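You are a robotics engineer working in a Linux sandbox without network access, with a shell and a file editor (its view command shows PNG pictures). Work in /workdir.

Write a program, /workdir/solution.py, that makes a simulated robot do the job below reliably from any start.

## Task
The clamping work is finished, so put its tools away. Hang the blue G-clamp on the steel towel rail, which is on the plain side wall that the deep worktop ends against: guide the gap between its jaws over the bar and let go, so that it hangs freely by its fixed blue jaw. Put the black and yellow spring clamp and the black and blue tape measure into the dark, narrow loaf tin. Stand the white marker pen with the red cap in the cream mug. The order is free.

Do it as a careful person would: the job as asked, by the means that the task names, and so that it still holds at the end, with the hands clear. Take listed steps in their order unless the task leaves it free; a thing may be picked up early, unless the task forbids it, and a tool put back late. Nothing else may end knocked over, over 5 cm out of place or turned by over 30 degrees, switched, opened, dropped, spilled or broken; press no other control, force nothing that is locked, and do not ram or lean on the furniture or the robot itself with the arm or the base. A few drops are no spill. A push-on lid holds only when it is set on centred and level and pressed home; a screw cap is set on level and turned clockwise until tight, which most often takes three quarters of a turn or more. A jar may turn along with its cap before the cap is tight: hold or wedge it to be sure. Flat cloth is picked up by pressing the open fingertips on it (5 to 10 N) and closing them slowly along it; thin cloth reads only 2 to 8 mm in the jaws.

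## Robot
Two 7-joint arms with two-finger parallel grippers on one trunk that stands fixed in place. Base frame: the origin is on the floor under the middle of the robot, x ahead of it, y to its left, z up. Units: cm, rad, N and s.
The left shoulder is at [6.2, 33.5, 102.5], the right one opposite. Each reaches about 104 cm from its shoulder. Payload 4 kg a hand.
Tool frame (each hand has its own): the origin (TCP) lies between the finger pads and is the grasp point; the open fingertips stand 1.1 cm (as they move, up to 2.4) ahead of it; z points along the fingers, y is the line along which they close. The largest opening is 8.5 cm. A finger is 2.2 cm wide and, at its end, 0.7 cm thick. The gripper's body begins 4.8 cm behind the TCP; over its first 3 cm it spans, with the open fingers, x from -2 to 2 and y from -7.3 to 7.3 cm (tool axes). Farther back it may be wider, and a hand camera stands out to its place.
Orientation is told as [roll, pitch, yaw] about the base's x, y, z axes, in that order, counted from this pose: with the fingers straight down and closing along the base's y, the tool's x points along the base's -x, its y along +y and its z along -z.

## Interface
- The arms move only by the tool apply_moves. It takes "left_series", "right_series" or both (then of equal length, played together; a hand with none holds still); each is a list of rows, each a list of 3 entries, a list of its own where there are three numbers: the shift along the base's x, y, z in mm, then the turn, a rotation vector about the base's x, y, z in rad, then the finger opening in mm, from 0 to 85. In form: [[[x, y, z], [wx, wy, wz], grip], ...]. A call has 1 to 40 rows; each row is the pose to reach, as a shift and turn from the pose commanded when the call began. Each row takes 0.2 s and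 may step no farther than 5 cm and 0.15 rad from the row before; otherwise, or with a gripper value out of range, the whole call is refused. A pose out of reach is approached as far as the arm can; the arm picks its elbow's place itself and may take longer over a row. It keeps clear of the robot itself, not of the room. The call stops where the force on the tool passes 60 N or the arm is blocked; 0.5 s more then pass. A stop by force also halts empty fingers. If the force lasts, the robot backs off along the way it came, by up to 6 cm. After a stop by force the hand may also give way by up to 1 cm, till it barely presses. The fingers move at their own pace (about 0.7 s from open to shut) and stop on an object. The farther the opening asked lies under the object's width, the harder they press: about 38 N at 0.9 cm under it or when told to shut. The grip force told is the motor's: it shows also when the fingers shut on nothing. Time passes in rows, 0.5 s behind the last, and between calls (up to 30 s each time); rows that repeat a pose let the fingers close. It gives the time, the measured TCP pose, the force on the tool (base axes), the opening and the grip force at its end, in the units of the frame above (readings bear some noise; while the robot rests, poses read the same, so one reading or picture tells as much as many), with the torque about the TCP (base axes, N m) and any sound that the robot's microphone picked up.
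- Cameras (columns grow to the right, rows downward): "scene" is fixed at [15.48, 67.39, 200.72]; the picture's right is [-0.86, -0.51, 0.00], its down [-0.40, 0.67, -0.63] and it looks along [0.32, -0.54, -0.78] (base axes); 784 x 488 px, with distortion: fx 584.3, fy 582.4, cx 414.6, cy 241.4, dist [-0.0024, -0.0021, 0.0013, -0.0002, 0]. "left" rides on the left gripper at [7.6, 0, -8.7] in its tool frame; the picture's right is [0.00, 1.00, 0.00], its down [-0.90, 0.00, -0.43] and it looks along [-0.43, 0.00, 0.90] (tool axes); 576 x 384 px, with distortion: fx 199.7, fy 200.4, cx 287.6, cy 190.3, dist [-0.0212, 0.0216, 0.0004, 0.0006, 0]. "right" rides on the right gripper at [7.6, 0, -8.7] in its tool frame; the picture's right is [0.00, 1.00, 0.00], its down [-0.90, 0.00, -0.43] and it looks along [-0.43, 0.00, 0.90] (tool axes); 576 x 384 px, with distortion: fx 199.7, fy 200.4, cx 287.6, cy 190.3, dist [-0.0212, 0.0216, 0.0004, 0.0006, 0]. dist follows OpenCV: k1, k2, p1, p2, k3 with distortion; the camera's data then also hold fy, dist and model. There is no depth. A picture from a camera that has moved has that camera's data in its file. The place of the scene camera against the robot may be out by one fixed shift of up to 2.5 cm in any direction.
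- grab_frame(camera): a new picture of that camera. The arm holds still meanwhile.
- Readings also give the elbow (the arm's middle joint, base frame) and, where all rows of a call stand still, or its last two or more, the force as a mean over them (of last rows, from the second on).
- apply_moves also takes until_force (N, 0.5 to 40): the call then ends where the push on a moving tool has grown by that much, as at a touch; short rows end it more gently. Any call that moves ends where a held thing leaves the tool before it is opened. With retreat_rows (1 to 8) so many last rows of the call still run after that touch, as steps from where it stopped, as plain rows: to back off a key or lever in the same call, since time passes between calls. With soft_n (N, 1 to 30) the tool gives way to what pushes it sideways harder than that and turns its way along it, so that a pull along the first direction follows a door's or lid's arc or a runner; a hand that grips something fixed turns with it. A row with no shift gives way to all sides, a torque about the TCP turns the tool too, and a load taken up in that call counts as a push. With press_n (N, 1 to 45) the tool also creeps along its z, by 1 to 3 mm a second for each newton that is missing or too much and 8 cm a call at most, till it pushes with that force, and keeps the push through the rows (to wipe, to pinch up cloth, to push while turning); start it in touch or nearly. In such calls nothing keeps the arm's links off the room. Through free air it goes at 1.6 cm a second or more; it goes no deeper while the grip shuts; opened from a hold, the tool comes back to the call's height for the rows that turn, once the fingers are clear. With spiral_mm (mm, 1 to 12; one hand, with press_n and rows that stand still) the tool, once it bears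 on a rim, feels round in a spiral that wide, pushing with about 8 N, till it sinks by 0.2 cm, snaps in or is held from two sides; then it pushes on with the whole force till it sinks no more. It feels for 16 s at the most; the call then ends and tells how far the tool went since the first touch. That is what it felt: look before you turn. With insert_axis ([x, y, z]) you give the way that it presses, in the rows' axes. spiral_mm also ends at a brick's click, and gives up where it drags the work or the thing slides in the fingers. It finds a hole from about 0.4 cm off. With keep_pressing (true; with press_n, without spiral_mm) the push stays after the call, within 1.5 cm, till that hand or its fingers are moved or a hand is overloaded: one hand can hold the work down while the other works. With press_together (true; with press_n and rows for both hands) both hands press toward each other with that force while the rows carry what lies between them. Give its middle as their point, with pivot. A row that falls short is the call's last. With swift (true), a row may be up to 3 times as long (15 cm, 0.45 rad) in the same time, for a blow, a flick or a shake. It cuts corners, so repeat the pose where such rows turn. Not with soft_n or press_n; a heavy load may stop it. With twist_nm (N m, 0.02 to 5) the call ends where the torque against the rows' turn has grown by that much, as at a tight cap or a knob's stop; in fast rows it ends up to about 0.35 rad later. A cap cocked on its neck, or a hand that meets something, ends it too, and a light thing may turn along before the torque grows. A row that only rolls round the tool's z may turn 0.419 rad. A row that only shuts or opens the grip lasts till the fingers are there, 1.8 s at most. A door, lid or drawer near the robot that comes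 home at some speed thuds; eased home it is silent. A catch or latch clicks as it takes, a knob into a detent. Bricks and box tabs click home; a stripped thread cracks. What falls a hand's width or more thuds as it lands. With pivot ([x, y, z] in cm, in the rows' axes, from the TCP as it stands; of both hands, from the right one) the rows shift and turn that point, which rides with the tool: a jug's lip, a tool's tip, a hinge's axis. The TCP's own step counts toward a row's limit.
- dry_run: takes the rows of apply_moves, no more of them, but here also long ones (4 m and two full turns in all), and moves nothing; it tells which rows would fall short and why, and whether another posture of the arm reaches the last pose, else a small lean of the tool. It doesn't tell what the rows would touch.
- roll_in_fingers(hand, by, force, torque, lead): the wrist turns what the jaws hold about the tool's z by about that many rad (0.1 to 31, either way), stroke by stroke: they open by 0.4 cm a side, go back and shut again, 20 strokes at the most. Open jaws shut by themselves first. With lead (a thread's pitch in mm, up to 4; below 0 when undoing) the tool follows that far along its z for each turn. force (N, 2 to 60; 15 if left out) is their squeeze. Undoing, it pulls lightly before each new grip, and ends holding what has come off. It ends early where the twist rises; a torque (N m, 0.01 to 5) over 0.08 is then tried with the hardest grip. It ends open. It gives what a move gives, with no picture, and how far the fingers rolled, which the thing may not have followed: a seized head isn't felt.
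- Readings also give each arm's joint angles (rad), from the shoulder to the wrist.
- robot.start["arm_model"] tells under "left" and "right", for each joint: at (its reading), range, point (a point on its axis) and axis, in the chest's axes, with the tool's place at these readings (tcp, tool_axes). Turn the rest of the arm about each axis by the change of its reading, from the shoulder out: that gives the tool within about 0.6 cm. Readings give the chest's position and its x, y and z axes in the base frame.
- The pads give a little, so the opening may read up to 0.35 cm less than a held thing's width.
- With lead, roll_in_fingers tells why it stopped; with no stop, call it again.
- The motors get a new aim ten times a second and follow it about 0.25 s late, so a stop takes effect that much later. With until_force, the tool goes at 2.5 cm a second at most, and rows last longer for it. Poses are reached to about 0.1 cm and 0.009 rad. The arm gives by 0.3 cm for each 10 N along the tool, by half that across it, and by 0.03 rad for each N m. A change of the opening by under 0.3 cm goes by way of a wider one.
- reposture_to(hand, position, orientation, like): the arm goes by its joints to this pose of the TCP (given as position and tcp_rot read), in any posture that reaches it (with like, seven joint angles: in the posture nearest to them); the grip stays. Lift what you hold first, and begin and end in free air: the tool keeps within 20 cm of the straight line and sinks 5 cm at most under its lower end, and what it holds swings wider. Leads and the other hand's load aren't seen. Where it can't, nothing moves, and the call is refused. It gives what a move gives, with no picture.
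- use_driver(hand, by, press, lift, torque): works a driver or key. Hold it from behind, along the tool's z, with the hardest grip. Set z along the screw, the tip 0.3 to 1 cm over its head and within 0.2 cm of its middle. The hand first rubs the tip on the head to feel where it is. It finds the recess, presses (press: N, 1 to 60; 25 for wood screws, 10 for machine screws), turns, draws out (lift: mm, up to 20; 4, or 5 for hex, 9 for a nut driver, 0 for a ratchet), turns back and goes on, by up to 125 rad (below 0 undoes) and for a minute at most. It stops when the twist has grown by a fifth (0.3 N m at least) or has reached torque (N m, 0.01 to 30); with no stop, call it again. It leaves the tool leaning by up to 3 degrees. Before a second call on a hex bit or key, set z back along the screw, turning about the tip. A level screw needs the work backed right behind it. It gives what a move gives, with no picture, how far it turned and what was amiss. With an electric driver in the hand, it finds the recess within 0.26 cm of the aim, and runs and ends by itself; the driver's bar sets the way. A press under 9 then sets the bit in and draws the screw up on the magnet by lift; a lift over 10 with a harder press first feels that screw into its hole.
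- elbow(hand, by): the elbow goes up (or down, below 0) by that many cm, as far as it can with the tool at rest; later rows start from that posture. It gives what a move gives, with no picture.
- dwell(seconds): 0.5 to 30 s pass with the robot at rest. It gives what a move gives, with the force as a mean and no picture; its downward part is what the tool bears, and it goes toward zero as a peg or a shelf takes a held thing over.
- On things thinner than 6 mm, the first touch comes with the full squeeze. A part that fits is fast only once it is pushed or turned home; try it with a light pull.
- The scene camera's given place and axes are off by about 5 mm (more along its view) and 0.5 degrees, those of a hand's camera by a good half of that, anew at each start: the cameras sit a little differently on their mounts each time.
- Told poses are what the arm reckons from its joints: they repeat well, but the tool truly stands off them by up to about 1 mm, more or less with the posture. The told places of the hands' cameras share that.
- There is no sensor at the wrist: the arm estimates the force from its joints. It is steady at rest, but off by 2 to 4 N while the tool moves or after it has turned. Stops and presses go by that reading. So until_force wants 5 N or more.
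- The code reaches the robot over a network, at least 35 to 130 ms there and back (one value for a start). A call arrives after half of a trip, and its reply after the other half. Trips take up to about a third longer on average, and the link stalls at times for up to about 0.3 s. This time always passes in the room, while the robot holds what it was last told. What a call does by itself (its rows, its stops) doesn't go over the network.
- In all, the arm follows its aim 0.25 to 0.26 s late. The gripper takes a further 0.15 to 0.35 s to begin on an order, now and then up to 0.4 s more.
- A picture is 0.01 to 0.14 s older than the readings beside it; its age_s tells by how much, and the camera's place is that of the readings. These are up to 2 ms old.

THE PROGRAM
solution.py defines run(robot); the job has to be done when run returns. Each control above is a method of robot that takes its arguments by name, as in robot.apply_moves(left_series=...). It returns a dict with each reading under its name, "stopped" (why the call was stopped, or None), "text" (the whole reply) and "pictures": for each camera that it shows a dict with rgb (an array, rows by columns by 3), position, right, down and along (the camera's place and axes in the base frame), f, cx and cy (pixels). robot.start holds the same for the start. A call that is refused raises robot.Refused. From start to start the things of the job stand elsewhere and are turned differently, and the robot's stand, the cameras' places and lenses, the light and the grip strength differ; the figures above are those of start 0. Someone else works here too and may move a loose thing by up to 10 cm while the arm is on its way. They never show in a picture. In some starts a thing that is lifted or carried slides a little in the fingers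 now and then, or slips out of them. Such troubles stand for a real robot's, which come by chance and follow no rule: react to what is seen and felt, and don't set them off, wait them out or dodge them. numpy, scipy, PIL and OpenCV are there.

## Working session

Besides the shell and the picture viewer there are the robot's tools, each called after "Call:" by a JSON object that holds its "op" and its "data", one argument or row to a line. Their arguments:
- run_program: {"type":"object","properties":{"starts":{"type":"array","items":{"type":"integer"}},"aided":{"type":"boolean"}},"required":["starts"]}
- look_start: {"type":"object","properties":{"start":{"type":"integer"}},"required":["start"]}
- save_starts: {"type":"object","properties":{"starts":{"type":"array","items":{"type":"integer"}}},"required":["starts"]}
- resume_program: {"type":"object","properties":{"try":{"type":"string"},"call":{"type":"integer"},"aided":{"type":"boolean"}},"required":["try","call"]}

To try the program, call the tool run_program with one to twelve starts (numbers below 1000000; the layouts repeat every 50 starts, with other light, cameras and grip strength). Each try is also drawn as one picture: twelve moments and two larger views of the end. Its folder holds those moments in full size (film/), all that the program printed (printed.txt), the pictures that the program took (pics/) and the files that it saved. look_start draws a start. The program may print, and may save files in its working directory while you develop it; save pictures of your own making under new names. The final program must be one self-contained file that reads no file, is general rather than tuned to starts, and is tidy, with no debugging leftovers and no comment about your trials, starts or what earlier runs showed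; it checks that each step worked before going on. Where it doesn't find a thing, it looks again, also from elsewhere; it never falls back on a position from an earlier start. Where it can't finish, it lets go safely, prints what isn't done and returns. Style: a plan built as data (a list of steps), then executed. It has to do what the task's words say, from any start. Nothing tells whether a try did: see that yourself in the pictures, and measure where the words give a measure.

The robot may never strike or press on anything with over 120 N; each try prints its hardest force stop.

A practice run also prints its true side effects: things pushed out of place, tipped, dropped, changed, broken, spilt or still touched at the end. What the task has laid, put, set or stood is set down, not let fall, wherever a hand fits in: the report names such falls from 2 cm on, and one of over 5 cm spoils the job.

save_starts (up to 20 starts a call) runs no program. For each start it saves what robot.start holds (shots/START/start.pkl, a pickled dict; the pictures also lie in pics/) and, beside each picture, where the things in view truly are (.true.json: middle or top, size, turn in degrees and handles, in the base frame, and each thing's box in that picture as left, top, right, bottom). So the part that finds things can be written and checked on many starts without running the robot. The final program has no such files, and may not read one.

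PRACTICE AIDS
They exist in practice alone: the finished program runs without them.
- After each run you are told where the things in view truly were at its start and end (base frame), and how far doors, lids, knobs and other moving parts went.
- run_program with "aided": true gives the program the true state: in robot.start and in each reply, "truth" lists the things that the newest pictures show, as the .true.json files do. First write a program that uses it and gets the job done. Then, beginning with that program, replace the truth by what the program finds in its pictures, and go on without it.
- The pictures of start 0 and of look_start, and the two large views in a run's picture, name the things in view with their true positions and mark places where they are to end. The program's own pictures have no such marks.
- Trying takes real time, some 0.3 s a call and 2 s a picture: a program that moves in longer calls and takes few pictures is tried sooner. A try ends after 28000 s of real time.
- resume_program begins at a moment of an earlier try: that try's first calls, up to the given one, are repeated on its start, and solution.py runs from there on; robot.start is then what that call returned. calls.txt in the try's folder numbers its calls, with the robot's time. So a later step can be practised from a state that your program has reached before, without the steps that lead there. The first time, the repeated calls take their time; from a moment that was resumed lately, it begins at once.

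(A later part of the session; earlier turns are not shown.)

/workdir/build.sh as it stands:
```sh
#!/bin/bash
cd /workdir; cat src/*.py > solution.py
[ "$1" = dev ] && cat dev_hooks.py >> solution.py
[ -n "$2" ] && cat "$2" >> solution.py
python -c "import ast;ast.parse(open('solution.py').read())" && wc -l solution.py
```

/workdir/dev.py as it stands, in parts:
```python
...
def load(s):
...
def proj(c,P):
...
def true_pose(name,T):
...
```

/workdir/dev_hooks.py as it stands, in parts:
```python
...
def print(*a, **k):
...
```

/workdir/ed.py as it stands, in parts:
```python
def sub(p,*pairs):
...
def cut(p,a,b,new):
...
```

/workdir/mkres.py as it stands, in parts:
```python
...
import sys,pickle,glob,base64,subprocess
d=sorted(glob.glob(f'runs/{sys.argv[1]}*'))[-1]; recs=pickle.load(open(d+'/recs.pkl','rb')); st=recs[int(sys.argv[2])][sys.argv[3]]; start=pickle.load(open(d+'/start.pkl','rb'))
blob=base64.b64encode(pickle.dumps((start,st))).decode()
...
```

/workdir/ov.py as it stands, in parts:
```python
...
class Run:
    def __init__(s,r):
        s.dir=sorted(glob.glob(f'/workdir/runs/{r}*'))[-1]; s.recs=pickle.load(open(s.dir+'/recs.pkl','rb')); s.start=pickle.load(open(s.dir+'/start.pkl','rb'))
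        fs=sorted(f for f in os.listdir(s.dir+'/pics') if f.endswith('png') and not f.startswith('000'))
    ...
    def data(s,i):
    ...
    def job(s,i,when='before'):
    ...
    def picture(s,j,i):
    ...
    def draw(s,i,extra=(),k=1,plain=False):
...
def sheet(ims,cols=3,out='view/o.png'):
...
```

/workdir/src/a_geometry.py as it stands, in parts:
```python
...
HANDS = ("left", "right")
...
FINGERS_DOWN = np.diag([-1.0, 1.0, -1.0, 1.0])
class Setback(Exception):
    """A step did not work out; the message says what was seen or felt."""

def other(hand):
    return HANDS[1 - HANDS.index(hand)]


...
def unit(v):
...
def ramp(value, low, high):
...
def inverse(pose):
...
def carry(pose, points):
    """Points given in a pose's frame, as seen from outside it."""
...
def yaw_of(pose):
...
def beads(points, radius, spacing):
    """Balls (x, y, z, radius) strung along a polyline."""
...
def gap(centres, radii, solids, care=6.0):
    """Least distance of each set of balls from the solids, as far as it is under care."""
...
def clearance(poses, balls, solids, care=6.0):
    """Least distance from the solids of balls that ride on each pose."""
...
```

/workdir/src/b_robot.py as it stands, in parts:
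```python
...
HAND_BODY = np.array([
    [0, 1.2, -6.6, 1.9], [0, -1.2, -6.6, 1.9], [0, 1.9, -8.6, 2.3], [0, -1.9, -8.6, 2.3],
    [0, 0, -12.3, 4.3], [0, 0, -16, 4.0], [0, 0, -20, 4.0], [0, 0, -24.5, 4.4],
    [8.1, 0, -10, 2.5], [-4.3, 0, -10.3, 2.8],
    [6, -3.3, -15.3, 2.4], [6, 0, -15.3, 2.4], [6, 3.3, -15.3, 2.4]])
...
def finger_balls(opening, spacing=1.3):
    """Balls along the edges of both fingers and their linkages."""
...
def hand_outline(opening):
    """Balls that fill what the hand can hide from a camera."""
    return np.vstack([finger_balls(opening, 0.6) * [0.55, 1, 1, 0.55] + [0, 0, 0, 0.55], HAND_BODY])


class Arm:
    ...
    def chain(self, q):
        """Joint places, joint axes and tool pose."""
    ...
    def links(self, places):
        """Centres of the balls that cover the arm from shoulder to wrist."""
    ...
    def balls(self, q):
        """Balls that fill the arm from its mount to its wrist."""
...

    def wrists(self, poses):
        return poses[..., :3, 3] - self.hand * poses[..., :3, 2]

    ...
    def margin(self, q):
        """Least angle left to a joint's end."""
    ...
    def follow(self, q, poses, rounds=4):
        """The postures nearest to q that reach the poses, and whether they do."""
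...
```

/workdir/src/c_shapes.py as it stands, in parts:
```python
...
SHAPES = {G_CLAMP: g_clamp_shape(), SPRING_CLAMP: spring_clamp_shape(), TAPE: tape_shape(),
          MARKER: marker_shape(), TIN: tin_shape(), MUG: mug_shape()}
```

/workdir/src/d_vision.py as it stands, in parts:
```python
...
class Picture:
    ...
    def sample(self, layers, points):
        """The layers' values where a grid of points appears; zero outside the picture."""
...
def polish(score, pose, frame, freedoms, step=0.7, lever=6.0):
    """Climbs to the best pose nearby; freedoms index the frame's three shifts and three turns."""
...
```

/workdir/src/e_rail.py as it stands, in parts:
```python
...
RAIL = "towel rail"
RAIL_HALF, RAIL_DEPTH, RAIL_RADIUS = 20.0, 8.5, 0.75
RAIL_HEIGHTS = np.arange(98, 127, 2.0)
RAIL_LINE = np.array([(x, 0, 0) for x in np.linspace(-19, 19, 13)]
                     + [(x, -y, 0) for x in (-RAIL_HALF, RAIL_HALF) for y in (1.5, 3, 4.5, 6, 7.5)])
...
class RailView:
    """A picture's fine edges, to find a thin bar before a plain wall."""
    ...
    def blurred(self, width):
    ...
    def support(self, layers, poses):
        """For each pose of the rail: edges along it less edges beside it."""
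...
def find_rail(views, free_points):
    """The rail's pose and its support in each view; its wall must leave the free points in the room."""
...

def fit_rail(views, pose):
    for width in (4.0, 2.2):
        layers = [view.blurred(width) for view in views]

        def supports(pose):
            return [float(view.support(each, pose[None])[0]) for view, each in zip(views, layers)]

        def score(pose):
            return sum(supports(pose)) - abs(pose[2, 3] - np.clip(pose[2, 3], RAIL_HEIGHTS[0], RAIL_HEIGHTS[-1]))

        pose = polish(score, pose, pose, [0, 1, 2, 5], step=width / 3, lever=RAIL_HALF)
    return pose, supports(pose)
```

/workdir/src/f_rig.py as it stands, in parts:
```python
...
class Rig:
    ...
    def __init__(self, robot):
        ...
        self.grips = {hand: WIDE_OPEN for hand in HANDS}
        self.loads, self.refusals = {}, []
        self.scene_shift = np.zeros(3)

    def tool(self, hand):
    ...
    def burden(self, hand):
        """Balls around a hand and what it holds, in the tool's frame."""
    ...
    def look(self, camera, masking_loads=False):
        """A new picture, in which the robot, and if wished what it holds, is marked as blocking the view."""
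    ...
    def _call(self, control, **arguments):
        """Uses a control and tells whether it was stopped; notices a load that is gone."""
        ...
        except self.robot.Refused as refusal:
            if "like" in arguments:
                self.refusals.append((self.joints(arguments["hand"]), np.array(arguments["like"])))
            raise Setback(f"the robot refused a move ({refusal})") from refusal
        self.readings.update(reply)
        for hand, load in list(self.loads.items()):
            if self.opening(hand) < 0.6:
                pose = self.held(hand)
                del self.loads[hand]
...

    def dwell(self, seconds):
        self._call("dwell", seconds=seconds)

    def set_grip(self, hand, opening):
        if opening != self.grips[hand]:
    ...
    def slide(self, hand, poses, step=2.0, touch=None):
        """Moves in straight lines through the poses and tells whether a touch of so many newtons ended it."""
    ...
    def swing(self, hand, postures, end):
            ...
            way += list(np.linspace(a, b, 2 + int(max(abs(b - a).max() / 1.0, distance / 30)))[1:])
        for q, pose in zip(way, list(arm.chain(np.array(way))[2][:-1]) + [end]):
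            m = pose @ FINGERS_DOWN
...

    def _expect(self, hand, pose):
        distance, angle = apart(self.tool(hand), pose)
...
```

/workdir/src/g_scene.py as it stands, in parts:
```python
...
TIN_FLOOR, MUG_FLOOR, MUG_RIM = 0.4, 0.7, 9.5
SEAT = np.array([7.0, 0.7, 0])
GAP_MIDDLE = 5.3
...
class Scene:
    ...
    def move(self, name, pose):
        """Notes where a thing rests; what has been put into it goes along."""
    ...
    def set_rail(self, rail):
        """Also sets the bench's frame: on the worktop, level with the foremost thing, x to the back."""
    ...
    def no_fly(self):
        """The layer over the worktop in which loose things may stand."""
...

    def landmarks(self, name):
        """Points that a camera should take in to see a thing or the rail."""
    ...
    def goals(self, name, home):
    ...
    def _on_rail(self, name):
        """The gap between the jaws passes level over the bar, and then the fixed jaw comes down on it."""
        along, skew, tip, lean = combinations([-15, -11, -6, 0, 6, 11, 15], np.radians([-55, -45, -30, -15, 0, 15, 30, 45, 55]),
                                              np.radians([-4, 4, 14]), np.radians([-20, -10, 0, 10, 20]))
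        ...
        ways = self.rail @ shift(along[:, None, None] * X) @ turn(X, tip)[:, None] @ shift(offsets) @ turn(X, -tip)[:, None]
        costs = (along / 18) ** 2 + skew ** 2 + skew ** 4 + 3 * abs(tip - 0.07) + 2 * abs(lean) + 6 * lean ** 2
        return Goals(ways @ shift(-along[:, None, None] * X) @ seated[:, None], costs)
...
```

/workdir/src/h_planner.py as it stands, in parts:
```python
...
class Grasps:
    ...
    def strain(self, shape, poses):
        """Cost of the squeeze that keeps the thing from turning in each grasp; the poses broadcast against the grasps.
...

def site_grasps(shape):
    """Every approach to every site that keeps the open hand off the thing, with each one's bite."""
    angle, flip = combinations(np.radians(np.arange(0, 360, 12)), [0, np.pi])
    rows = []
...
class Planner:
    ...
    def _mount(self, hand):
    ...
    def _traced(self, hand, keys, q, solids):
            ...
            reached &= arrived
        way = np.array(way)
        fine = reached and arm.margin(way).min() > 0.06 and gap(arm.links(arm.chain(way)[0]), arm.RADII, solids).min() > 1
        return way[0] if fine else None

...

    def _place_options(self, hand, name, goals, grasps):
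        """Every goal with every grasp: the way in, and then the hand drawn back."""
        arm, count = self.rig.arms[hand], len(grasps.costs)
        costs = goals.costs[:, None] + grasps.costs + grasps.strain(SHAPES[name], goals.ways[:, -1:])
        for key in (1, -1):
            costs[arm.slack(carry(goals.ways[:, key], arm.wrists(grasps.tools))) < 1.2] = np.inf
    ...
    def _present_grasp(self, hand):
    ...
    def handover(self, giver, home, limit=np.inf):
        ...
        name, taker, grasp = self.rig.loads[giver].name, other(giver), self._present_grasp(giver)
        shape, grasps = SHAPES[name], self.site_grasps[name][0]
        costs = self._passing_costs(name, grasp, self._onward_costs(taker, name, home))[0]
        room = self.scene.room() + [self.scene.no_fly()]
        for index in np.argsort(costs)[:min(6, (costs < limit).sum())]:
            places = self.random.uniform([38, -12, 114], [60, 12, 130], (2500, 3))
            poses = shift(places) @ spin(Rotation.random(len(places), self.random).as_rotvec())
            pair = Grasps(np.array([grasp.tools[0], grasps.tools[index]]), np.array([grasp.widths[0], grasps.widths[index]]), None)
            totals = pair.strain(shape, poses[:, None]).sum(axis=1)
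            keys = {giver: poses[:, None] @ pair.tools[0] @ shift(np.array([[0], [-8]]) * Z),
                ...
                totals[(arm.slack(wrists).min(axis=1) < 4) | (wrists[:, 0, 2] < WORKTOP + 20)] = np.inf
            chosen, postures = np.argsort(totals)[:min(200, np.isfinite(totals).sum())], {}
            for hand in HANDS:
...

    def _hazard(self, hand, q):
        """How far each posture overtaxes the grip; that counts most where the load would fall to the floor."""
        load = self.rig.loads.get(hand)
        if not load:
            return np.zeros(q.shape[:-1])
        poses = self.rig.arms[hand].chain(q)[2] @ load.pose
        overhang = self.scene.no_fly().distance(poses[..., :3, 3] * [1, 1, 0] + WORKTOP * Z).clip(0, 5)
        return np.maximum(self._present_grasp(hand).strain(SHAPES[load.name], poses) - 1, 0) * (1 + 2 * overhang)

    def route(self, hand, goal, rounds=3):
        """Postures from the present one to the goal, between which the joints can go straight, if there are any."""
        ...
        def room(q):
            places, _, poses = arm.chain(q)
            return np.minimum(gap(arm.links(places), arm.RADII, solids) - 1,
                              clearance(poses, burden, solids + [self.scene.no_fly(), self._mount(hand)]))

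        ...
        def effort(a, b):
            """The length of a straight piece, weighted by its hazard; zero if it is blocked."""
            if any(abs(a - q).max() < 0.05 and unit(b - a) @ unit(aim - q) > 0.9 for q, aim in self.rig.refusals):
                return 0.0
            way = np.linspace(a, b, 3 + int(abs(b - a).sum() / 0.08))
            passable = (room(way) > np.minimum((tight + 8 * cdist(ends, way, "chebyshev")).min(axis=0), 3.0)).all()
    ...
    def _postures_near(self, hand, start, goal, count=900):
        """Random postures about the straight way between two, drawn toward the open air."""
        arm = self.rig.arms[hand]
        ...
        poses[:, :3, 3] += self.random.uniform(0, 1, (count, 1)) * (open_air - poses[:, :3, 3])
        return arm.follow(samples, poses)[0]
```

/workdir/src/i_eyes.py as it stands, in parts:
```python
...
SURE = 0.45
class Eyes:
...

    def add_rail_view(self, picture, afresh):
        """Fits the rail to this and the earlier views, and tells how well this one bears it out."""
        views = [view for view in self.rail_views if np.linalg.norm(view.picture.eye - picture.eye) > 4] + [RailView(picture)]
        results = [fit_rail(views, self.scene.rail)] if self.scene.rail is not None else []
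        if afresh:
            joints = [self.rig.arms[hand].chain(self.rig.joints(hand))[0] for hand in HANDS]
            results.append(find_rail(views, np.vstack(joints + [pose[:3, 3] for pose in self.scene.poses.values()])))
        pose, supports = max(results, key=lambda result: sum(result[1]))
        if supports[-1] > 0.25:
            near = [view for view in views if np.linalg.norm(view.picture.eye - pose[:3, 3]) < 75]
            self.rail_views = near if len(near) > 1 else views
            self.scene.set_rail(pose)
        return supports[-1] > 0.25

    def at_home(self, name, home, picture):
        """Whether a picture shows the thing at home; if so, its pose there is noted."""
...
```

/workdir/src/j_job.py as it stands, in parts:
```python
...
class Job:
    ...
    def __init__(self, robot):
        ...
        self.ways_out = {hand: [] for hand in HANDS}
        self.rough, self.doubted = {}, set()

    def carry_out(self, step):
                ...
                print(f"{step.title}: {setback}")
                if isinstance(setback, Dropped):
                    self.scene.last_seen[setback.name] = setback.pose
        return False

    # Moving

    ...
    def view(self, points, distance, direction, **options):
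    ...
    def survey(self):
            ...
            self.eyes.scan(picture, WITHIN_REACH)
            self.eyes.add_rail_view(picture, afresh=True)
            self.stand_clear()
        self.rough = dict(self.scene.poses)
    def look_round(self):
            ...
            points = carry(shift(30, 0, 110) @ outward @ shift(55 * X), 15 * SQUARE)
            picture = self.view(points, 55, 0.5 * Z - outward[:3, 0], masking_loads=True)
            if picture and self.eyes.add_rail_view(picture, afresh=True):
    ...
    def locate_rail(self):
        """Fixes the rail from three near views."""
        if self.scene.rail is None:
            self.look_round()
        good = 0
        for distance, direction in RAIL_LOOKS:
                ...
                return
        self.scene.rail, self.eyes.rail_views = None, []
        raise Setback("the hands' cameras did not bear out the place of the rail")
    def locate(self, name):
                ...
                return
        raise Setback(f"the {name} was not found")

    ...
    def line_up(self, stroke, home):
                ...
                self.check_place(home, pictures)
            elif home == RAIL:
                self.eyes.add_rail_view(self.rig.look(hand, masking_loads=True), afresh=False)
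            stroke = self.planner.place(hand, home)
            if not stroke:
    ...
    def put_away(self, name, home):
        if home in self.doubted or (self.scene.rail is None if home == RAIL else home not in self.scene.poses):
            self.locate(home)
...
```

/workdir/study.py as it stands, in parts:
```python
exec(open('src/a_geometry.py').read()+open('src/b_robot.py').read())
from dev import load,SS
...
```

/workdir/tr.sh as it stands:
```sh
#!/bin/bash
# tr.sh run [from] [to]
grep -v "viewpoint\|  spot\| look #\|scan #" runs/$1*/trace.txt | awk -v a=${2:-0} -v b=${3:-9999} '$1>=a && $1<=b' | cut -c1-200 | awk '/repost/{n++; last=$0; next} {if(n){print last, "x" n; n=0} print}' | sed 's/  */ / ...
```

```bash
cd /workdir; cat lib.py | head -60; cat tr1.py; for d in runs/012*; do echo $d $(grep " rail #" $d/trace.txt | awk '{printf "%s%s[%s] ", $4, substr($5,1,1), $NF}' | tr -d ']' | head -c 200); done
```

```text
import glob,time,sys
for f in sorted(glob.glob('/workdir/src/*.py')): exec(compile(open(f).read(),f,'exec'))
from dev import *
from mont import mont
np.set_printoptions(precision=2,suppress=True,linewidth=200)
def toolpose(d,h):
    P=shift(d[h+'_position']); P[:3,:3]=Rotation.from_euler('xyz',d[h+'_tcp_rot']).as_matrix(); return P@FINGERS_DOWN
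def arms_of(d): return {h:Arm(d['arm_model'][h],np.array(d['chest position'])) for h in HANDS}
def balls_of(d,arms): return np.vstack([np.vstack([arms[h].balls(np.array(d[h+'_joint angles'])),carry_balls(toolpose(d,h),hand_outline(d[h+'_gripper_width']))]) for h in HANDS])
def overlay(c,items,k=2,cover=None):
    c=dict(c); c.update(f=c['f']*k,fy=c['fy']*k,cx=c['cx']*k+(k-1)/2,cy=c['cy']*k+(k-1)/2); im=cv2.resize(c['rgb'][...,::-1],None,fx=k,fy=k,interpolation=cv2.INTER_CUBIC)
    for n,P,col in items:
        S=SHAPES[n]; L=np.zeros(im.shape[:2],np.uint8); W=carry(P,S.corners)
        if ((W-c['position'])@c['along']).min()<1: continue
        uv=np.clip(proj(c,W),-5000,5000); dep=np.linalg.norm(carry(P,S.middles)-c['position'],axis=1)
        for i in np.argsort(-dep):
            cl=S.parts[i].colour
            cv2.fillConvexPoly(L,cv2.convexHull((uv[S.spans[i]:S.spans[i+1]]*16).astype(np.int32)),1+S.colours.index(cl.split()[-1]) if cl else 9,shift=4)
        im[cv2.morphologyEx(L,cv2.MORPH_GRADIENT,np.ones((2,2)))>0]=col
    if cover is not None:
        L=cv2.resize((cover<900).astype(np.uint8),im.shape[1::-1],interpolation=0); im[cv2.morphologyEx(L,cv2.MORPH_GRADIENT,np.ones((2,2)))>0]=(255,0,255)
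    return im
def perr(n,P,Q):
    a=np.degrees(apart(P,Q)[1])
    if SHAPES[n].symmetric: a=min(a,180-a)
    return P[:2,3]-Q[:2,3],a
from lib import *
for s in map(int,sys.argv[1:]) if len(sys.argv)>1 else SS:
    d,T=load(s); arms=arms_of(d); t0=time.time(); B=balls_of(d,arms); p=Picture(d['pictures']['scene'],B)
    free=np.vstack([B[:,:3][::12],[[4,47,74],[4,-47,74]]]+[true_pose(n,T)[:3,3] for n in SHAPES if true_pose(n,T) is not None])
    v=RailView(p); P,sup=find_rail([v],free); Q=true_pose('towel rail',T); E=inverse(Q)@P
    Q2,s2=fit_rail([v],Q)
    print(s,E[:3,3].round(0),round(np.degrees(yaw_of(E))),'%.2f true %.2f'%(sup[0],s2[0]),end=' | ' if s%3!=2 else '\n')
    if len(sys.argv)>1:
        im=cv2.cvtColor((v.edges*v.free*255).astype(np.uint8),8)
        for u in proj(d['pictures']['scene'],carry(P,RAIL_LINE)): cv2.circle(im,tuple(u.astype(int)),2,(0,255,0),-1)
        cv2.imwrite(f'view/r{s}.png',im)
print(time.time()-t0)
runs/012_start0 #0sT[[0.68 #1sT[[0.84 #2lT[0.78 #3lT[0.76 #4rT[ #14rF[0.03
runs/012_start1 #0sT[[0.66 #1sT[[0.66 #2rT[0.53 #3rT[0.74 #4rT[0.64 #18rF[0.13 #21rF[0.23
runs/012_start11 #0sT[[0.64 #1sT[[0.66 #2rT[0.68 #3rT[0.78 #4rT[0.65 #15rF[0.19
runs/012_start16 #0sT[[0.69 #1sT[[0.57 #2rT[0.78 #3lT[0.73 #4rT[ #21lF[0.12
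runs/012_start17 #0sT[[0.63 #1sT[[0.64 #2rT[0.74 #3rT[ #4rT[0.59 #17rF[0.17
runs/012_start20 #0sT[[0.79 #1sT[[0.8 #2rT[0.75 #3rT[0.82 #4rT[0.66 #16rF[0.12
runs/012_start23 #0sT[[0.67 #1sT[[0.4 #2rT[0.32 #3rF[0.11 #4rT[0.28 #5rF[-0.07 #6lF[0.19 #7lT[[0.51 #8rF[0.02 #9rF[0.04 #10rF[0.16 #11rF[0.02
runs/012_start29 #0sT[[0.61 #1sT[[0.54 #2lT[0.78 #3lT[0.83 #4rT[0.64 #16rF[ #19rF[0.03
runs/012_start37 #0sT[[0.68 #1sT[[0.69 #2rT[0.64 #3rT[0.74 #4rT[0.58 #14rF[0.15
runs/012_start5 #0sT[[0.76 #1sT[[0.75 #2rT[0.62 #3rT[0.75 #4rT[0.62
```

```bash
cd /workdir; cat > t7.py <<'EOF'
from ov import *
for d in sorted(glob.glob('runs/'+sys.argv[1]+'*')):
    r=Run(d[5:]); s=int(d.split('start')[1]); Q=true_pose('towel rail',load(s%50)[1]); seen=[]; out=[]
    for rec in r.recs:
        R=rec.get('after',rec['before'])['rail']
        if R is not None and not (seen and np.allclose(seen[-1],R)):
            seen.append(R); E=inverse(Q)@R; out.append('%s y%.1f'%(E[:3,3].round(1),np.degrees(yaw_of(E))))
    print(s,*out[-3:],sep=' | ')
EOF
python t7.py 012; python ov.py 012_start23 0 1 2 7; cp view/o.png view/o1.png;  python - <<'EOF'
from ov import *
sheet([Run('012_start'+a).draw(i) for a,i in (('0',4),('5',4),('11',4),('17',4),('11',15),('17',17),('37',14),('20',16),('1',21))],3)
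EOF
```

```text
0 | [0.9 0.8 0.6] y-0.3 | [0.7 0.8 0.5] y-1.0 | [-0.1  0.3  0.2] y-1.5
1 | [-4.6 -4.4  0.8] y0.9 | [-5.5 -5.2 -0.2] y1.0 | [-4.1 -5.8 -0.6] y-2.4
11 | [0.2 1.2 1.8] y0.3 | [ 0.3 -0.6 -0.4] y-2.2 | [ 1.  -0.6 -0.7] y-3.1
16 | [ 0.2 -0.1 -0.3] y0.4 | [0.2 0.2 0. ] y0.9 | [-0.9  0.6  0.2] y2.1
17 | [0.5 0.6 0.8] y0.9 | [-0.4 -0.2 -0.2] y1.0 | [ 1.  -0.8 -0.6] y-2.4
20 | [0.3 1.1 0.6] y0.5 | [-0.3  0.5  0. ] y0.2 | [-0.2 -0.1 -0.1] y-1.8
23 | [59.  36.6  2.9] y93.7 | [ 81.6  42.  -12. ] y90.1 | [  1.8 -26.9  -9.8] y-2.0
29 | [-3.4 -2.3 -0.8] y7.1 | [-3.7 -2.5 -1. ] y7.2 | [-0.2 -0.3 -0.3] y-1.3
37 | [-0.7 -2.  -0.8] y0.0 | [-0.3 -0.9 -0.1] y-2.8 | [-0.4 -0.2 -0.1] y-2.8
5 | [0.5 1.6 2.1] y-0.3 | [-0.3 -0.6 -0. ] y-1.5 | [ 0.6 -0.7 -0.7] y-2.0Traceback (most recent call last):
  File "<stdin>", line 2, in <module>
  File "/workdir/ov.py", line 34, in draw
    rec=s.recs[i]; c=s.data(i); items=[]
        ~~~~~~^^^
IndexError: list index out of range
```

View /workdir/view/o.png

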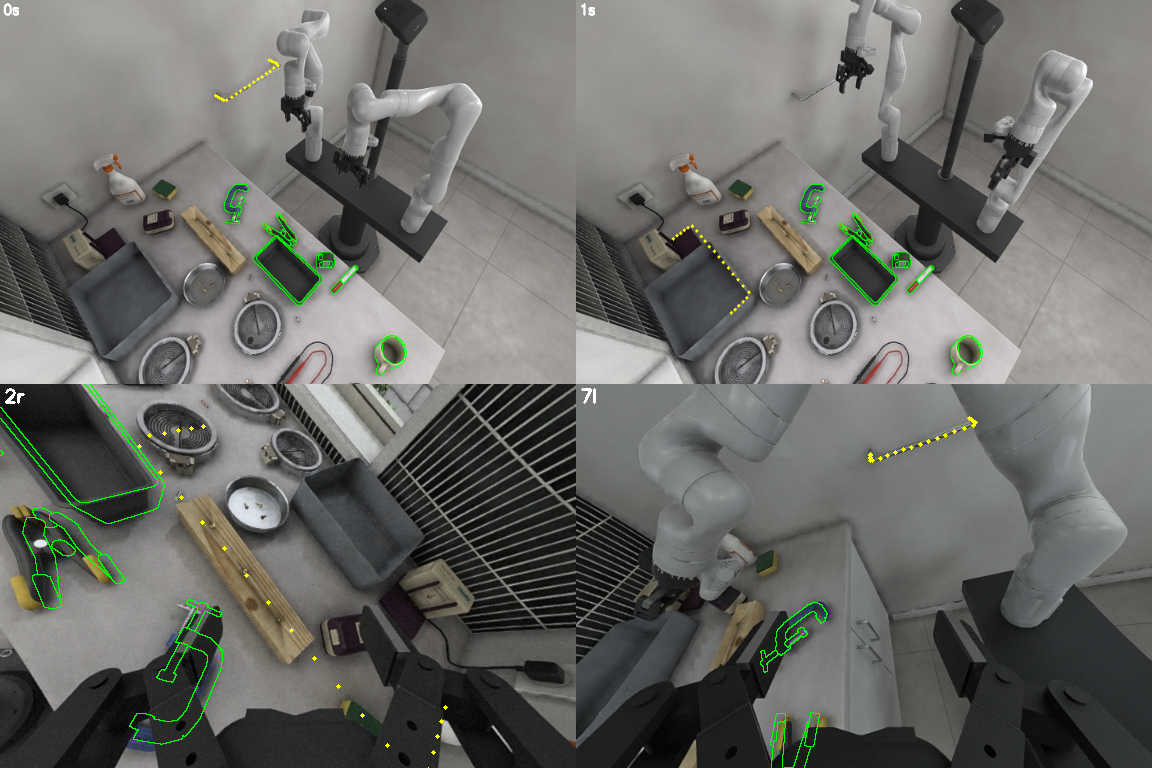

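```bash
cd /workdir; cat > t8.py <<'EOF'
from ov import *
import re
def truth_rail(s):
    return true_pose('towel rail',load(s%50)[1])
def rail_views(d):
    r=Run(d[5:]); ids=[int(m.group(1)) for m in re.finditer(r' rail #(\d+)',open(d+'/trace.txt').read())]
    return r,ids
if __name__=='__main__':
    print(truth_rail(1), [ (k,v) for k,v in load(1)[1].items() if 'rail' in k] if isinstance(load(1)[1],dict) else None)
    ims=[]
    for s,ks in ((11,(3,4,5)),(17,(3,4,5)),(37,(3,4,5))):
        r,ids=rail_views(f'runs/012_start{s}')
        for k in ks:
            i=ids[k]; j=r.job(i); p=r.picture(j,i); v=RailView(p); c=r.data(i)
            im=(0.6*c['rgb'][...,::-1]+np.dstack([0*v.edges,0*v.edges,100*v.edges*v.free])).astype(np.uint8)
            W=carry(truth_rail(s),RAIL_LINE); W=W[(W-c['position'])@c['along']>2]
            for u,w in np.clip(proj(c,W),-999,2999): cv2.circle(im,(int(u+.5),int(w+.5)),1,(0,255,0),-1)
            ims.append(im)
    sheet(ims,3)
EOF
python t8.py; grep -n "def true_pose" -A22 dev.py
```

```text
[[  0.71  -0.71   0.    79.6 ]
 [  0.71   0.71   0.   -51.2 ]
 [  0.     0.     1.   110.  ]
 [  0.     0.     0.     1.  ]] [('towel rail', {'name': 'towel rail', 'top': [79.6, -51.2, 110.7], 'size': [1.6, 34.0], 'yaw': -45.0})]
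38:def true_pose(name,T):
39-    t=T.get(TN.get(name,name))
40-    if t is None: return None
41-    a=np.radians(t['yaw']); c=np.array(t.get('centre',t.get('top')),float)
42-    P=np.eye(4); P[:2,:2]=[[np.cos(a),-np.sin(a)],[np.sin(a),np.cos(a)]]
43-    if name=='spring clamp': c+=P[:3,1]*-2.15; c[2]+=.05
44-    if name=='mug':
45-        if 'centre' in t: c+=P[:3,0]*-1.85
46-        c[2]=90
47-    if name=='loaf tin': c[2]=90
48-    if name=='towel rail': c[2]=110; P[:2,:2]=P[:2,:2]@[[0,-1],[1,0]]
49-    P[:3,3]=c
50-    if name=='G-clamp': P[2,3]=91.05; P[:3,1:3]=P[:3,1:3]@[[np.cos(.1),np.sin(.1)],[-np.sin(.1),np.cos(.1)]]
51-    return P
```

View /workdir/view/o.png

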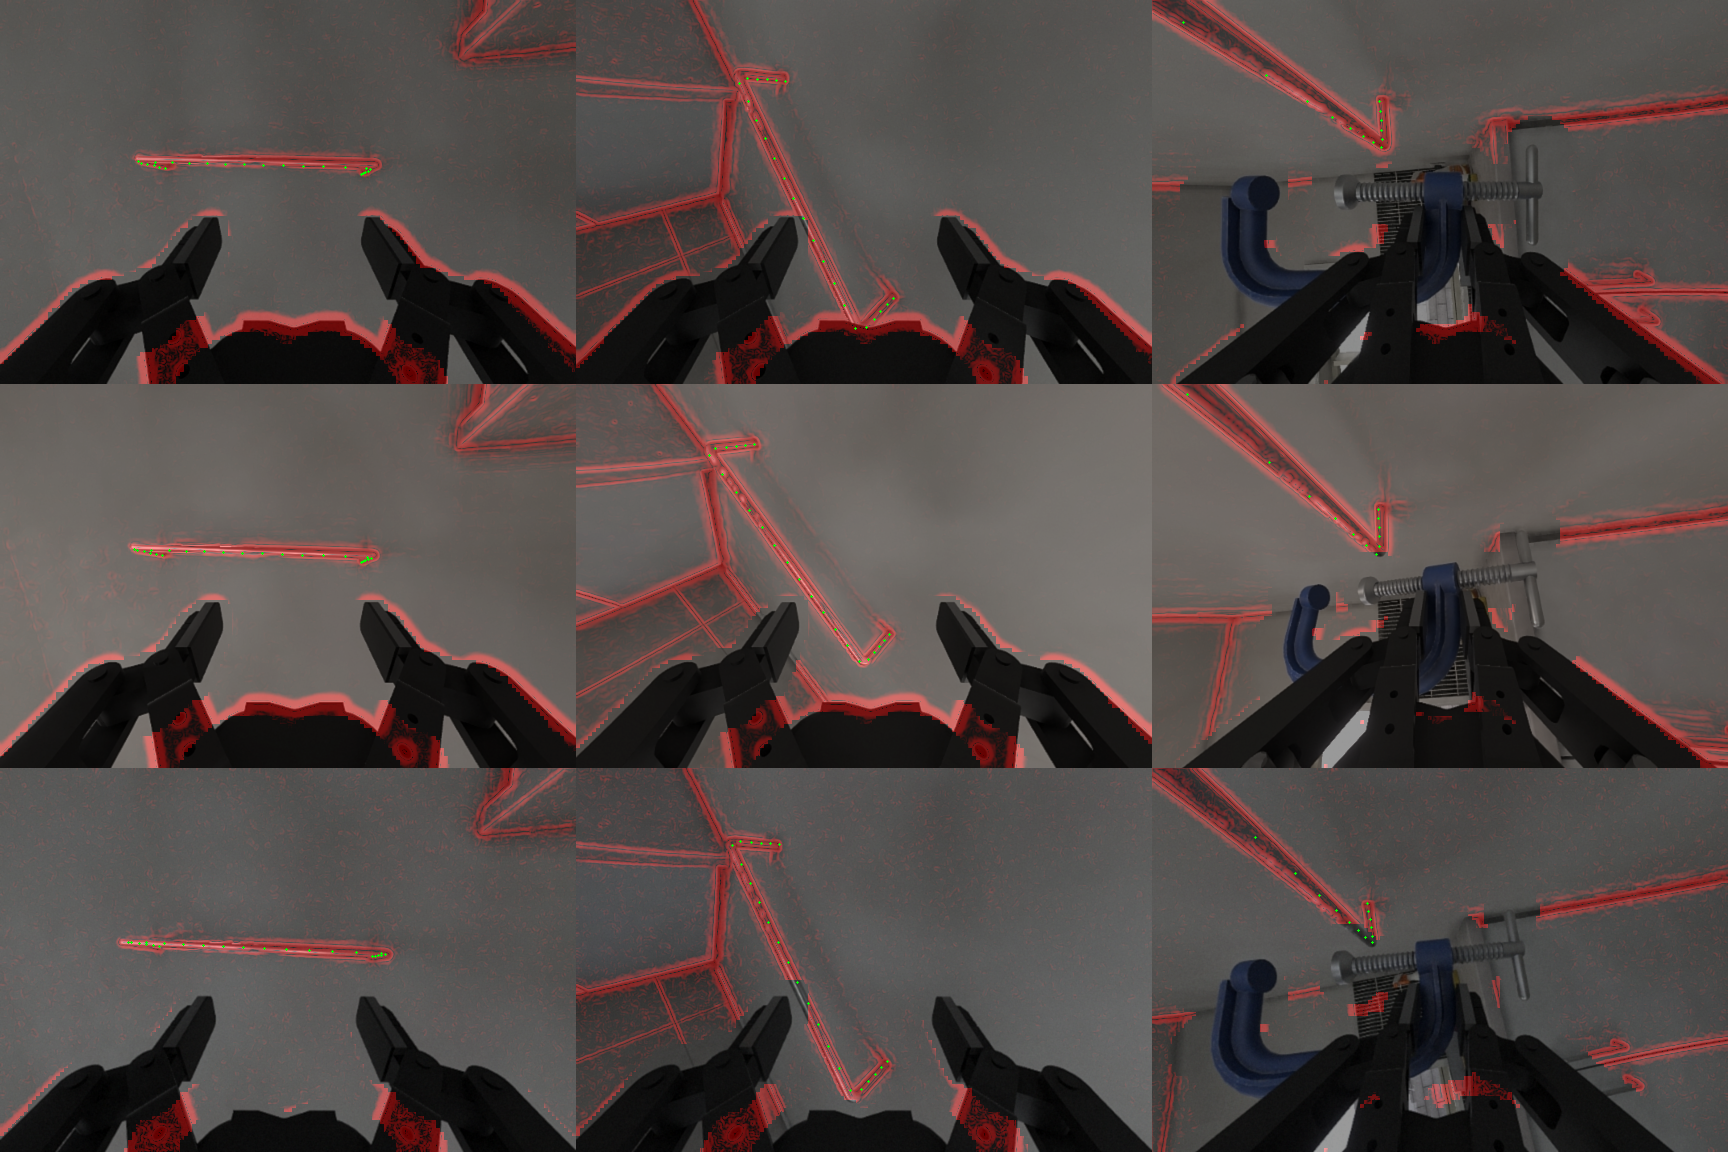

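```bash
cd /workdir; sed -i "s|s.dir=sorted(glob.glob(f'/workdir/runs/{r}\*'))\[-1\]|s.dir=sorted(glob.glob(f'/workdir/runs/{r}') or glob.glob(f'/workdir/runs/{r}*'))[-1]|" ov.py; sed -i "s|d=sorted(glob.glob(f'runs/{sys.argv\[1\]}\*'))\[-1\]|d=sorted(glob.glob(f'runs/{sys.argv[1]}') or glob.glob(f'runs/{sys.argv[1]}*'))[-1]|" mkres.py; sed -i 's|runs/$1\*/trace.txt|$( [ -d runs/$1 ] \&\& echo runs/$1 \|\| echo runs/$1*)/trace.txt|' tr.sh; cat > t9.py <<'EOF'
from t8 import *
data=[]
for d in sorted(glob.glob('runs/00[89]*')+glob.glob('runs/012*')):
    if not os.path.exists(d+'/recs.pkl') or d.endswith('23'): continue
    s=int(d.split('start')[1]); r,ids=rail_views(d); V=[]
    for i in ids:
        if r.recs[i]['camera']=='scene': continue
        j=r.job(i); V.append((RailView(r.picture(j,i)),bool(j.rig.loads))); R=r.recs[i].get('after',r.recs[i]['before'])['rail']
    data.append((s,V,R))
def report(name,f):
    E=[]
    for s,V,R in data:
        Q=truth_rail(s); P=f(V,R); E.append(carry(inverse(Q)@P,np.array([(-12,0,0),(0,0,0),(12,0,0)])))
    E=np.array(E); print(name,'lat rms',np.sqrt((E[...,1]**2).mean(0)),'max %.2f'%abs(E[...,1]).max(),'mean %.2f'%E[...,1].mean(),'z rms %.2f max %.2f mean %.2f'%(np.sqrt((E[...,2]**2).mean()),abs(E[...,2]).max(),E[...,2].mean()),'x max %.1f'%abs(E[:,1,0]).max())
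report('old',lambda V,R:R)
def blurfit(width,near):
    def f(V,R):
        views=[v for v,l in V if near or not l]; L=[v.blurred(width) for v in views]
        return polish(lambda P:sum(v.picture.sample(l,carry(P[None],RAIL_LINE))[...,0].mean() for v,l in zip(views,L)),R,R,[0,1,2,5],0.5,20)
    return f
LINE=np.array([(x,0,0) for x in np.linspace(-18,18,25)]+[(x,-y,0) for x in (-20,20) for y in (2.5,4,5.5,7)]); TAN=np.array([X]*25+[Y]*8)
def bandfit(px,near,blur=2.0):
    def f(V,R):
        views=[v for v,l in V if near or not l]; L=[v.blurred(blur) for v in views]
        def sup(v,l,P):
            pts=carry(P,LINE); rays=pts-v.picture.eye; side=unit(np.cross(rays,TAN@P[:3,:3].T)); w=RAIL_RADIUS+px*np.linalg.norm(rays,axis=1,keepdims=True)/v.picture.focal[0]
            S=v.picture.sample(l,pts+np.array([-1,1])[:,None,None]*side*w); ok=S[...,1].min(0)
            return (np.sqrt(S[0,:,0]*S[1,:,0])*ok).mean()
        return polish(lambda P:sum(sup(v,l,P) for v,l in zip(views,L)),R,R,[0,1,2,5],0.5,20)
    return f
for near in (0,1):
    for w in (4,6): report(f'blur{w} near{near}',blurfit(w,near))
    for px in (0,1.5,3): report(f'band{px} near{near}',bandfit(px,near))
EOF
python t9.py
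```

```text
old lat rms [0.4  0.44 0.82] max 1.34 mean -0.19 z rms 0.43 max 0.88 mean -0.24 x max 1.0
blur4 near0 lat rms [0.28 0.25 0.26] max 0.55 mean 0.02 z rms 0.40 max 0.73 mean -0.27 x max 0.6
blur6 near0 lat rms [0.28 0.25 0.27] max 0.64 mean -0.06 z rms 0.43 max 0.79 mean -0.32 x max 0.6
band0 near0 lat rms [0.34 0.33 0.33] max 0.68 mean -0.07 z rms 0.37 max 0.76 mean -0.20 x max 1.0
band1.5 near0 lat rms [0.38 0.35 0.35] max 0.74 mean -0.15 z rms 0.44 max 0.90 mean -0.32 x max 0.9
band3 near0 lat rms [0.79 0.45 0.45] max 1.83 mean -0.33 z rms 0.59 max 0.99 mean -0.49 x max 2.6
blur4 near1 lat rms [0.31 0.28 0.29] max 0.69 mean -0.05 z rms 0.40 max 0.76 mean -0.28 x max 0.6
blur6 near1 lat rms [0.33 0.25 0.25] max 0.69 mean -0.07 z rms 0.39 max 0.70 mean -0.30 x max 0.6
band0 near1 lat rms [0.3  0.3  0.31] max 0.70 mean -0.07 z rms 0.36 max 0.78 mean -0.20 x max 0.9
band1.5 near1 lat rms [0.35 0.29 0.3 ] max 0.73 mean -0.11 z rms 0.38 max 0.86 mean -0.27 x max 0.9
band3 near1 lat rms [0.61 0.38 0.44] max 1.27 mean -0.21 z rms 0.53 max 1.18 mean -0.42 x max 1.7
```

```bash
cd /workdir; cat ed.py; cat > /tmp/e.py <<'EOF'
from ed import *
sub('src/a_geometry.py', ('''def other(hand):''', '''class Refusal(Setback):
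    """The robot would not make a move."""


class Lost(Setback):
    """A thing was not found anywhere within reach."""


def other(hand):'''))
sub('src/b_robot.py',
('''    return np.vstack([finger_balls(opening, 0.6) * [0.55, 1, 1, 0.55] + [0, 0, 0, 0.55], HAND_BODY])''',
'''    palm = [beads([[1.3, -2.6, z], [1.3, 2.6, z]], 1.1, 0.7) for z in (-5.5, -6.5)]
    return np.vstack([finger_balls(opening, 0.6) * [0.55, 1, 1, 0.55] + [0, 0, 0, 0.55], HAND_BODY] + palm)'''),
('''    def wrists(self, poses):''', '''    def own_gap(self, places, poses, balls):
        """Least distance of balls that ride on the tool from this arm's own upper arm."""
        offsets = carry(poses, balls[:, :3]) - places[..., 1:2, :]
        direction = unit(places[..., 3:4, :] - places[..., 1:2, :])
        along = (offsets * direction).sum(axis=-1, keepdims=True).clip(0, self.upper)
        return (np.linalg.norm(offsets - along * direction, axis=-1) - balls[:, 3]).min(axis=-1) - 6.0

    def wrists(self, poses):'''))
sub('src/e_rail.py', ('np.arange(98, 127, 2.0)', 'WORKTOP + np.arange(16, 24.1, 2.0)'))
cut('src/e_rail.py', 'def fit_rail', None, '''def fit_rail(views, pose):
    """The nearby pose that lies best amid the edges, and its support in each view."""
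    layers = [view.blurred(4.0) for view in views]

    def score(pose):
        edges = [view.picture.sample(each, carry(pose[None], RAIL_LINE))[..., 0].mean() for view, each in zip(views, layers)]
        return sum(edges) - abs(pose[2, 3] - np.clip(pose[2, 3], RAIL_HEIGHTS[0], RAIL_HEIGHTS[-1]))

    pose = polish(score, pose, pose, [0, 1, 2, 5], step=1.2, lever=RAIL_HALF)
    return pose, [float(view.support(view.blurred(2.2), pose[None])[0]) for view in views]
''')
sub('src/f_rig.py', ('self.loads, self.refusals = {}, []', 'self.loads = {}'),
('''            if "like" in arguments:
                self.refusals.append((self.joints(arguments["hand"]), np.array(arguments["like"])))
            raise Setback(f"the robot''', '''            raise Refusal(f"the robot'''),
('''        self.readings.update(reply)
''', '''        self.readings.update(reply)
        if reply["stopped"] and self.loads:
            self.readings.update(self.robot.dwell(seconds=0.8))
'''),
('''    def dwell(self, seconds):
        self._call("dwell", seconds=seconds)

''', ''))
cut('src/f_rig.py', '        for q, pose in zip(way, list(', '    def _expect', '''        while way:
            origin, posture = self.tool(hand), self.joints(hand)
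            pose = arm.chain(way[0])[2] if way[1:] else end
            try:
                if self._reposture(hand, pose, way[0]):
                    self._reposture(hand, origin, posture)
                    raise Setback(f"the {hand} arm was stopped on its way and went back")
            except Refusal:
                if abs(way[0] - posture).max() > 0.15:
                    way.insert(0, (posture + way[0]) / 2)
                    continue
                self.slide(hand, [pose])
            self._expect(hand, pose)
            del way[0]

    def _reposture(self, hand, pose, posture):
        m = pose @ FINGERS_DOWN
        angles = [np.arctan2(m[2, 1], m[2, 2]), np.arctan2(-m[2, 0], np.hypot(m[0, 0], m[1, 0])), yaw_of(m)]
        return self._call("reposture_to", hand=hand, position=pose[:3, 3].tolist(),
                          orientation=[float(angle) for angle in angles], like=posture.tolist())

''')
sub('src/g_scene.py', ('SEAT = np.array([7.0, 0.7, 0])', 'SEAT = np.array([7.0, 1.0, 0])'),
('np.radians([-55, -45, -30, -15, 0, 15, 30, 45, 55])', 'np.radians([-35, -25, -12, 0, 12, 25, 35])'),
('skew ** 2 + skew ** 4 +', '2 * skew ** 2 + 6 * skew ** 4 +'),
('''    def landmarks(self, name):''', '''    def exposure(self, poses):
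        """How badly a thing would fall from each pose, from 0 low over the worktop to 1 high up or over the floor."""
        depth, _, height = np.moveaxis(carry(inverse(self.bench), poses[..., None, :3, 3])[..., 0, :], -1, 0)
        return np.maximum(ramp(depth, 1, -4), ramp(height, 30, 50))

    def landmarks(self, name):'''))
sub('src/h_planner.py',
('''

def site_grasps(shape):''', '''
    def pull(self, shape, poses):
        """Cost of the share of the thing's weight that draws it out toward the fingertips."""
        down = -(poses[..., 2, :3] * self.tools[:, :3, 2]).sum(axis=-1)
        return shape.weight * np.maximum(down - 0.3, 0)


def site_grasps(shape):'''),
('''        way = np.array(way)
        fine = reached and arm.margin(way).min() > 0.06 and gap(arm.links(arm.chain(way)[0]), arm.RADII, solids).min() > 1
        return way[0] if fine else None''', '''        places, _, poses = arm.chain(np.array(way))
        room = min(gap(arm.links(places), arm.RADII, solids).min(), arm.own_gap(places, poses, self.rig.burden(hand)).min())
        return way[0] if reached and arm.margin(np.array(way)).min() > 0.06 and room > 1 else None'''),
('''        costs = goals.costs[:, None] + grasps.costs + grasps.strain(SHAPES[name], goals.ways[:, -1:])
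''', '''        costs = goals.costs[:, None] + grasps.costs + self._risk(name, grasps, goals.ways[:, -1:])
        costs[clearance(goals.ways[:, 0], SHAPES[name].balls, [self._mount(each) for each in HANDS]) < 1.5] = np.inf
'''),
('''    def _place_options(self''', '''    def _risk(self, name, grasps, poses):
        """Cost of the chance that a thing turns in the fingers, or slides out where it would fall badly."""
        return grasps.strain(SHAPES[name], poses) + 1.3 * self.scene.exposure(poses) * grasps.pull(SHAPES[name], poses)

    def _place_options(self'''),
('''        shape, grasps = SHAPES[name], self.site_grasps[name][0]
        costs = self._passing''', '''        grasps = self.site_grasps[name][0]
        costs = self._passing'''),
('''self.random.uniform([38, -12, 114], [60, 12, 130], (2500, 3))''', '''self.random.uniform([36, -25, 113], [80, 25, 128], (9000, 3))'''),
('''totals = pair.strain(shape, poses[:, None]).sum(axis=1)''', '''totals = self._risk(name, pair, poses[:, None]).sum(axis=1) + self.scene.exposure(poses)'''),
('''            chosen, postures = np.argsort(totals)''', '''            totals[clearance(poses, SHAPES[name].balls, room) < 4] = np.inf
            chosen, postures = np.argsort(totals)'''),
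('''                              clearance(poses, burden, solids + [self.scene.no_fly(), self._mount(hand)]))''',
 '''                              clearance(poses, burden, solids + [self.scene.no_fly(), self._mount(hand)]))'''),
('''            return np.minimum(gap(arm.links(places), arm.RADII, solids) - 1,
                              clearance(poses, burden, solids + [self.scene.no_fly(), self._mount(hand)]))''',
'''            return np.min([gap(arm.links(places), arm.RADII, solids) - 1, arm.own_gap(places, poses, burden),
                           clearance(poses, burden, solids + [self.scene.no_fly(), self._mount(hand)])], axis=0)'''),
('''            if any(abs(a - q).max() < 0.05 and unit(b - a) @ unit(aim - q) > 0.9 for q, aim in self.rig.refusals):
                return 0.0
''', ''),
('''drawn toward the open air."""''', '''drawn toward the open air or to just above the start."""'''),
('''        return arm.follow(samples, poses)[0]''', '''        poses[::4, :3, 3] = self.random.normal(arm.chain(start)[2][:3, 3] + 9 * Z, 4, (count // 4, 3))
        return arm.follow(samples, poses)[0]'''))
cut('src/h_planner.py', '    def _hazard', '    def route', '''    def _hazard(self, hand, q):
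        """How far each posture puts the load at risk; that counts most where it would fall badly."""
        load = self.rig.loads.get(hand)
        if not load:
            return np.zeros(q.shape[:-1])
        shape, grasp, poses = SHAPES[load.name], self._present_grasp(hand), self.rig.arms[hand].chain(q)[2] @ load.pose
        overtaxed = np.maximum(grasp.strain(shape, poses) - 1, 0)
        return overtaxed + 10 * self.scene.exposure(poses) * (overtaxed + grasp.pull(shape, poses))

''')
cut('src/i_eyes.py', '    def add_rail_view', '    def at_home', '''    def add_rail_view(self, picture, afresh):
        """Fits the rail to this and the earlier views, and tells whether this one bears it out."""
        views = self.rail_views + [RailView(picture)]
        results = [fit_rail(views, self.scene.rail)] if self.scene.rail is not None else []
        if afresh:
            joints = [self.rig.arms[hand].chain(self.rig.joints(hand))[0] for hand in HANDS]
            results.append(find_rail(views, np.vstack(joints + [pose[:3, 3] for pose in self.scene.poses.values()])))
        pose, supports = max(results, key=lambda result: sum(result[1]))
        if supports[-1] > SURE:
            near = [view for view in views if np.linalg.norm(view.picture.eye - pose[:3, 3]) < 75]
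            self.rail_views = near[-4:] if len(near) > 1 else views
            self.scene.set_rail(pose)
        return supports[-1] > SURE

''')
sub('src/j_job.py',
('self.rough, self.doubted = {}, set()', 'self.rough, self.doubted = {}, {RAIL}'),
('''                if isinstance(setback, Dropped):
                    self.scene.last_seen[setback.name] = setback.pose
''', '''                if isinstance(setback, Dropped):
                    self.scene.last_seen[setback.name] = setback.pose
                if isinstance(setback, Lost):
                    break
'''),
('''            self.eyes.add_rail_view(picture, afresh=True)
            self.stand_clear()''', '''            if self.scene.rail is None:
                self.eyes.add_rail_view(picture, afresh=True)
            self.stand_clear()'''),
('0.5 * Z - outward[:3, 0]', '0.8 * Z - outward[:3, 0]'),
('''        if self.scene.rail is None:
            self.look_round()''', '''        if not self.eyes.rail_views:
            self.look_round()'''),
('self.scene.rail, self.eyes.rail_views = None, []', 'self.eyes.rail_views = []'),
('raise Setback(f"the {name} was not found")', 'raise Lost(f"the {name} was not found")'),
('''            elif home == RAIL:
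                self.eyes.add_rail_view(self.rig.look(hand, masking_loads=True), afresh=False)
''', ''),
('''if home in self.doubted or (self.scene.rail is None if home == RAIL else home not in self.scene.poses):''', '''if home in self.doubted or (home in SHAPES and home not in self.scene.poses):'''))
EOF
python /tmp/e.py 2>&1 || PYTHONPATH=. python /tmp/e.py
```

```text
def sub(p,*pairs):
    s=open(p).read()
    for a,b in pairs:
        assert a in s,(p,a)
        s=s.replace(a,b)
    open(p,'w').write(s)
def cut(p,a,b,new):
    s=open(p).read(); i=s.index(a); j=s.index(b,i) if b else len(s); open(p,'w').write(s[:i]+new+s[j:])
```

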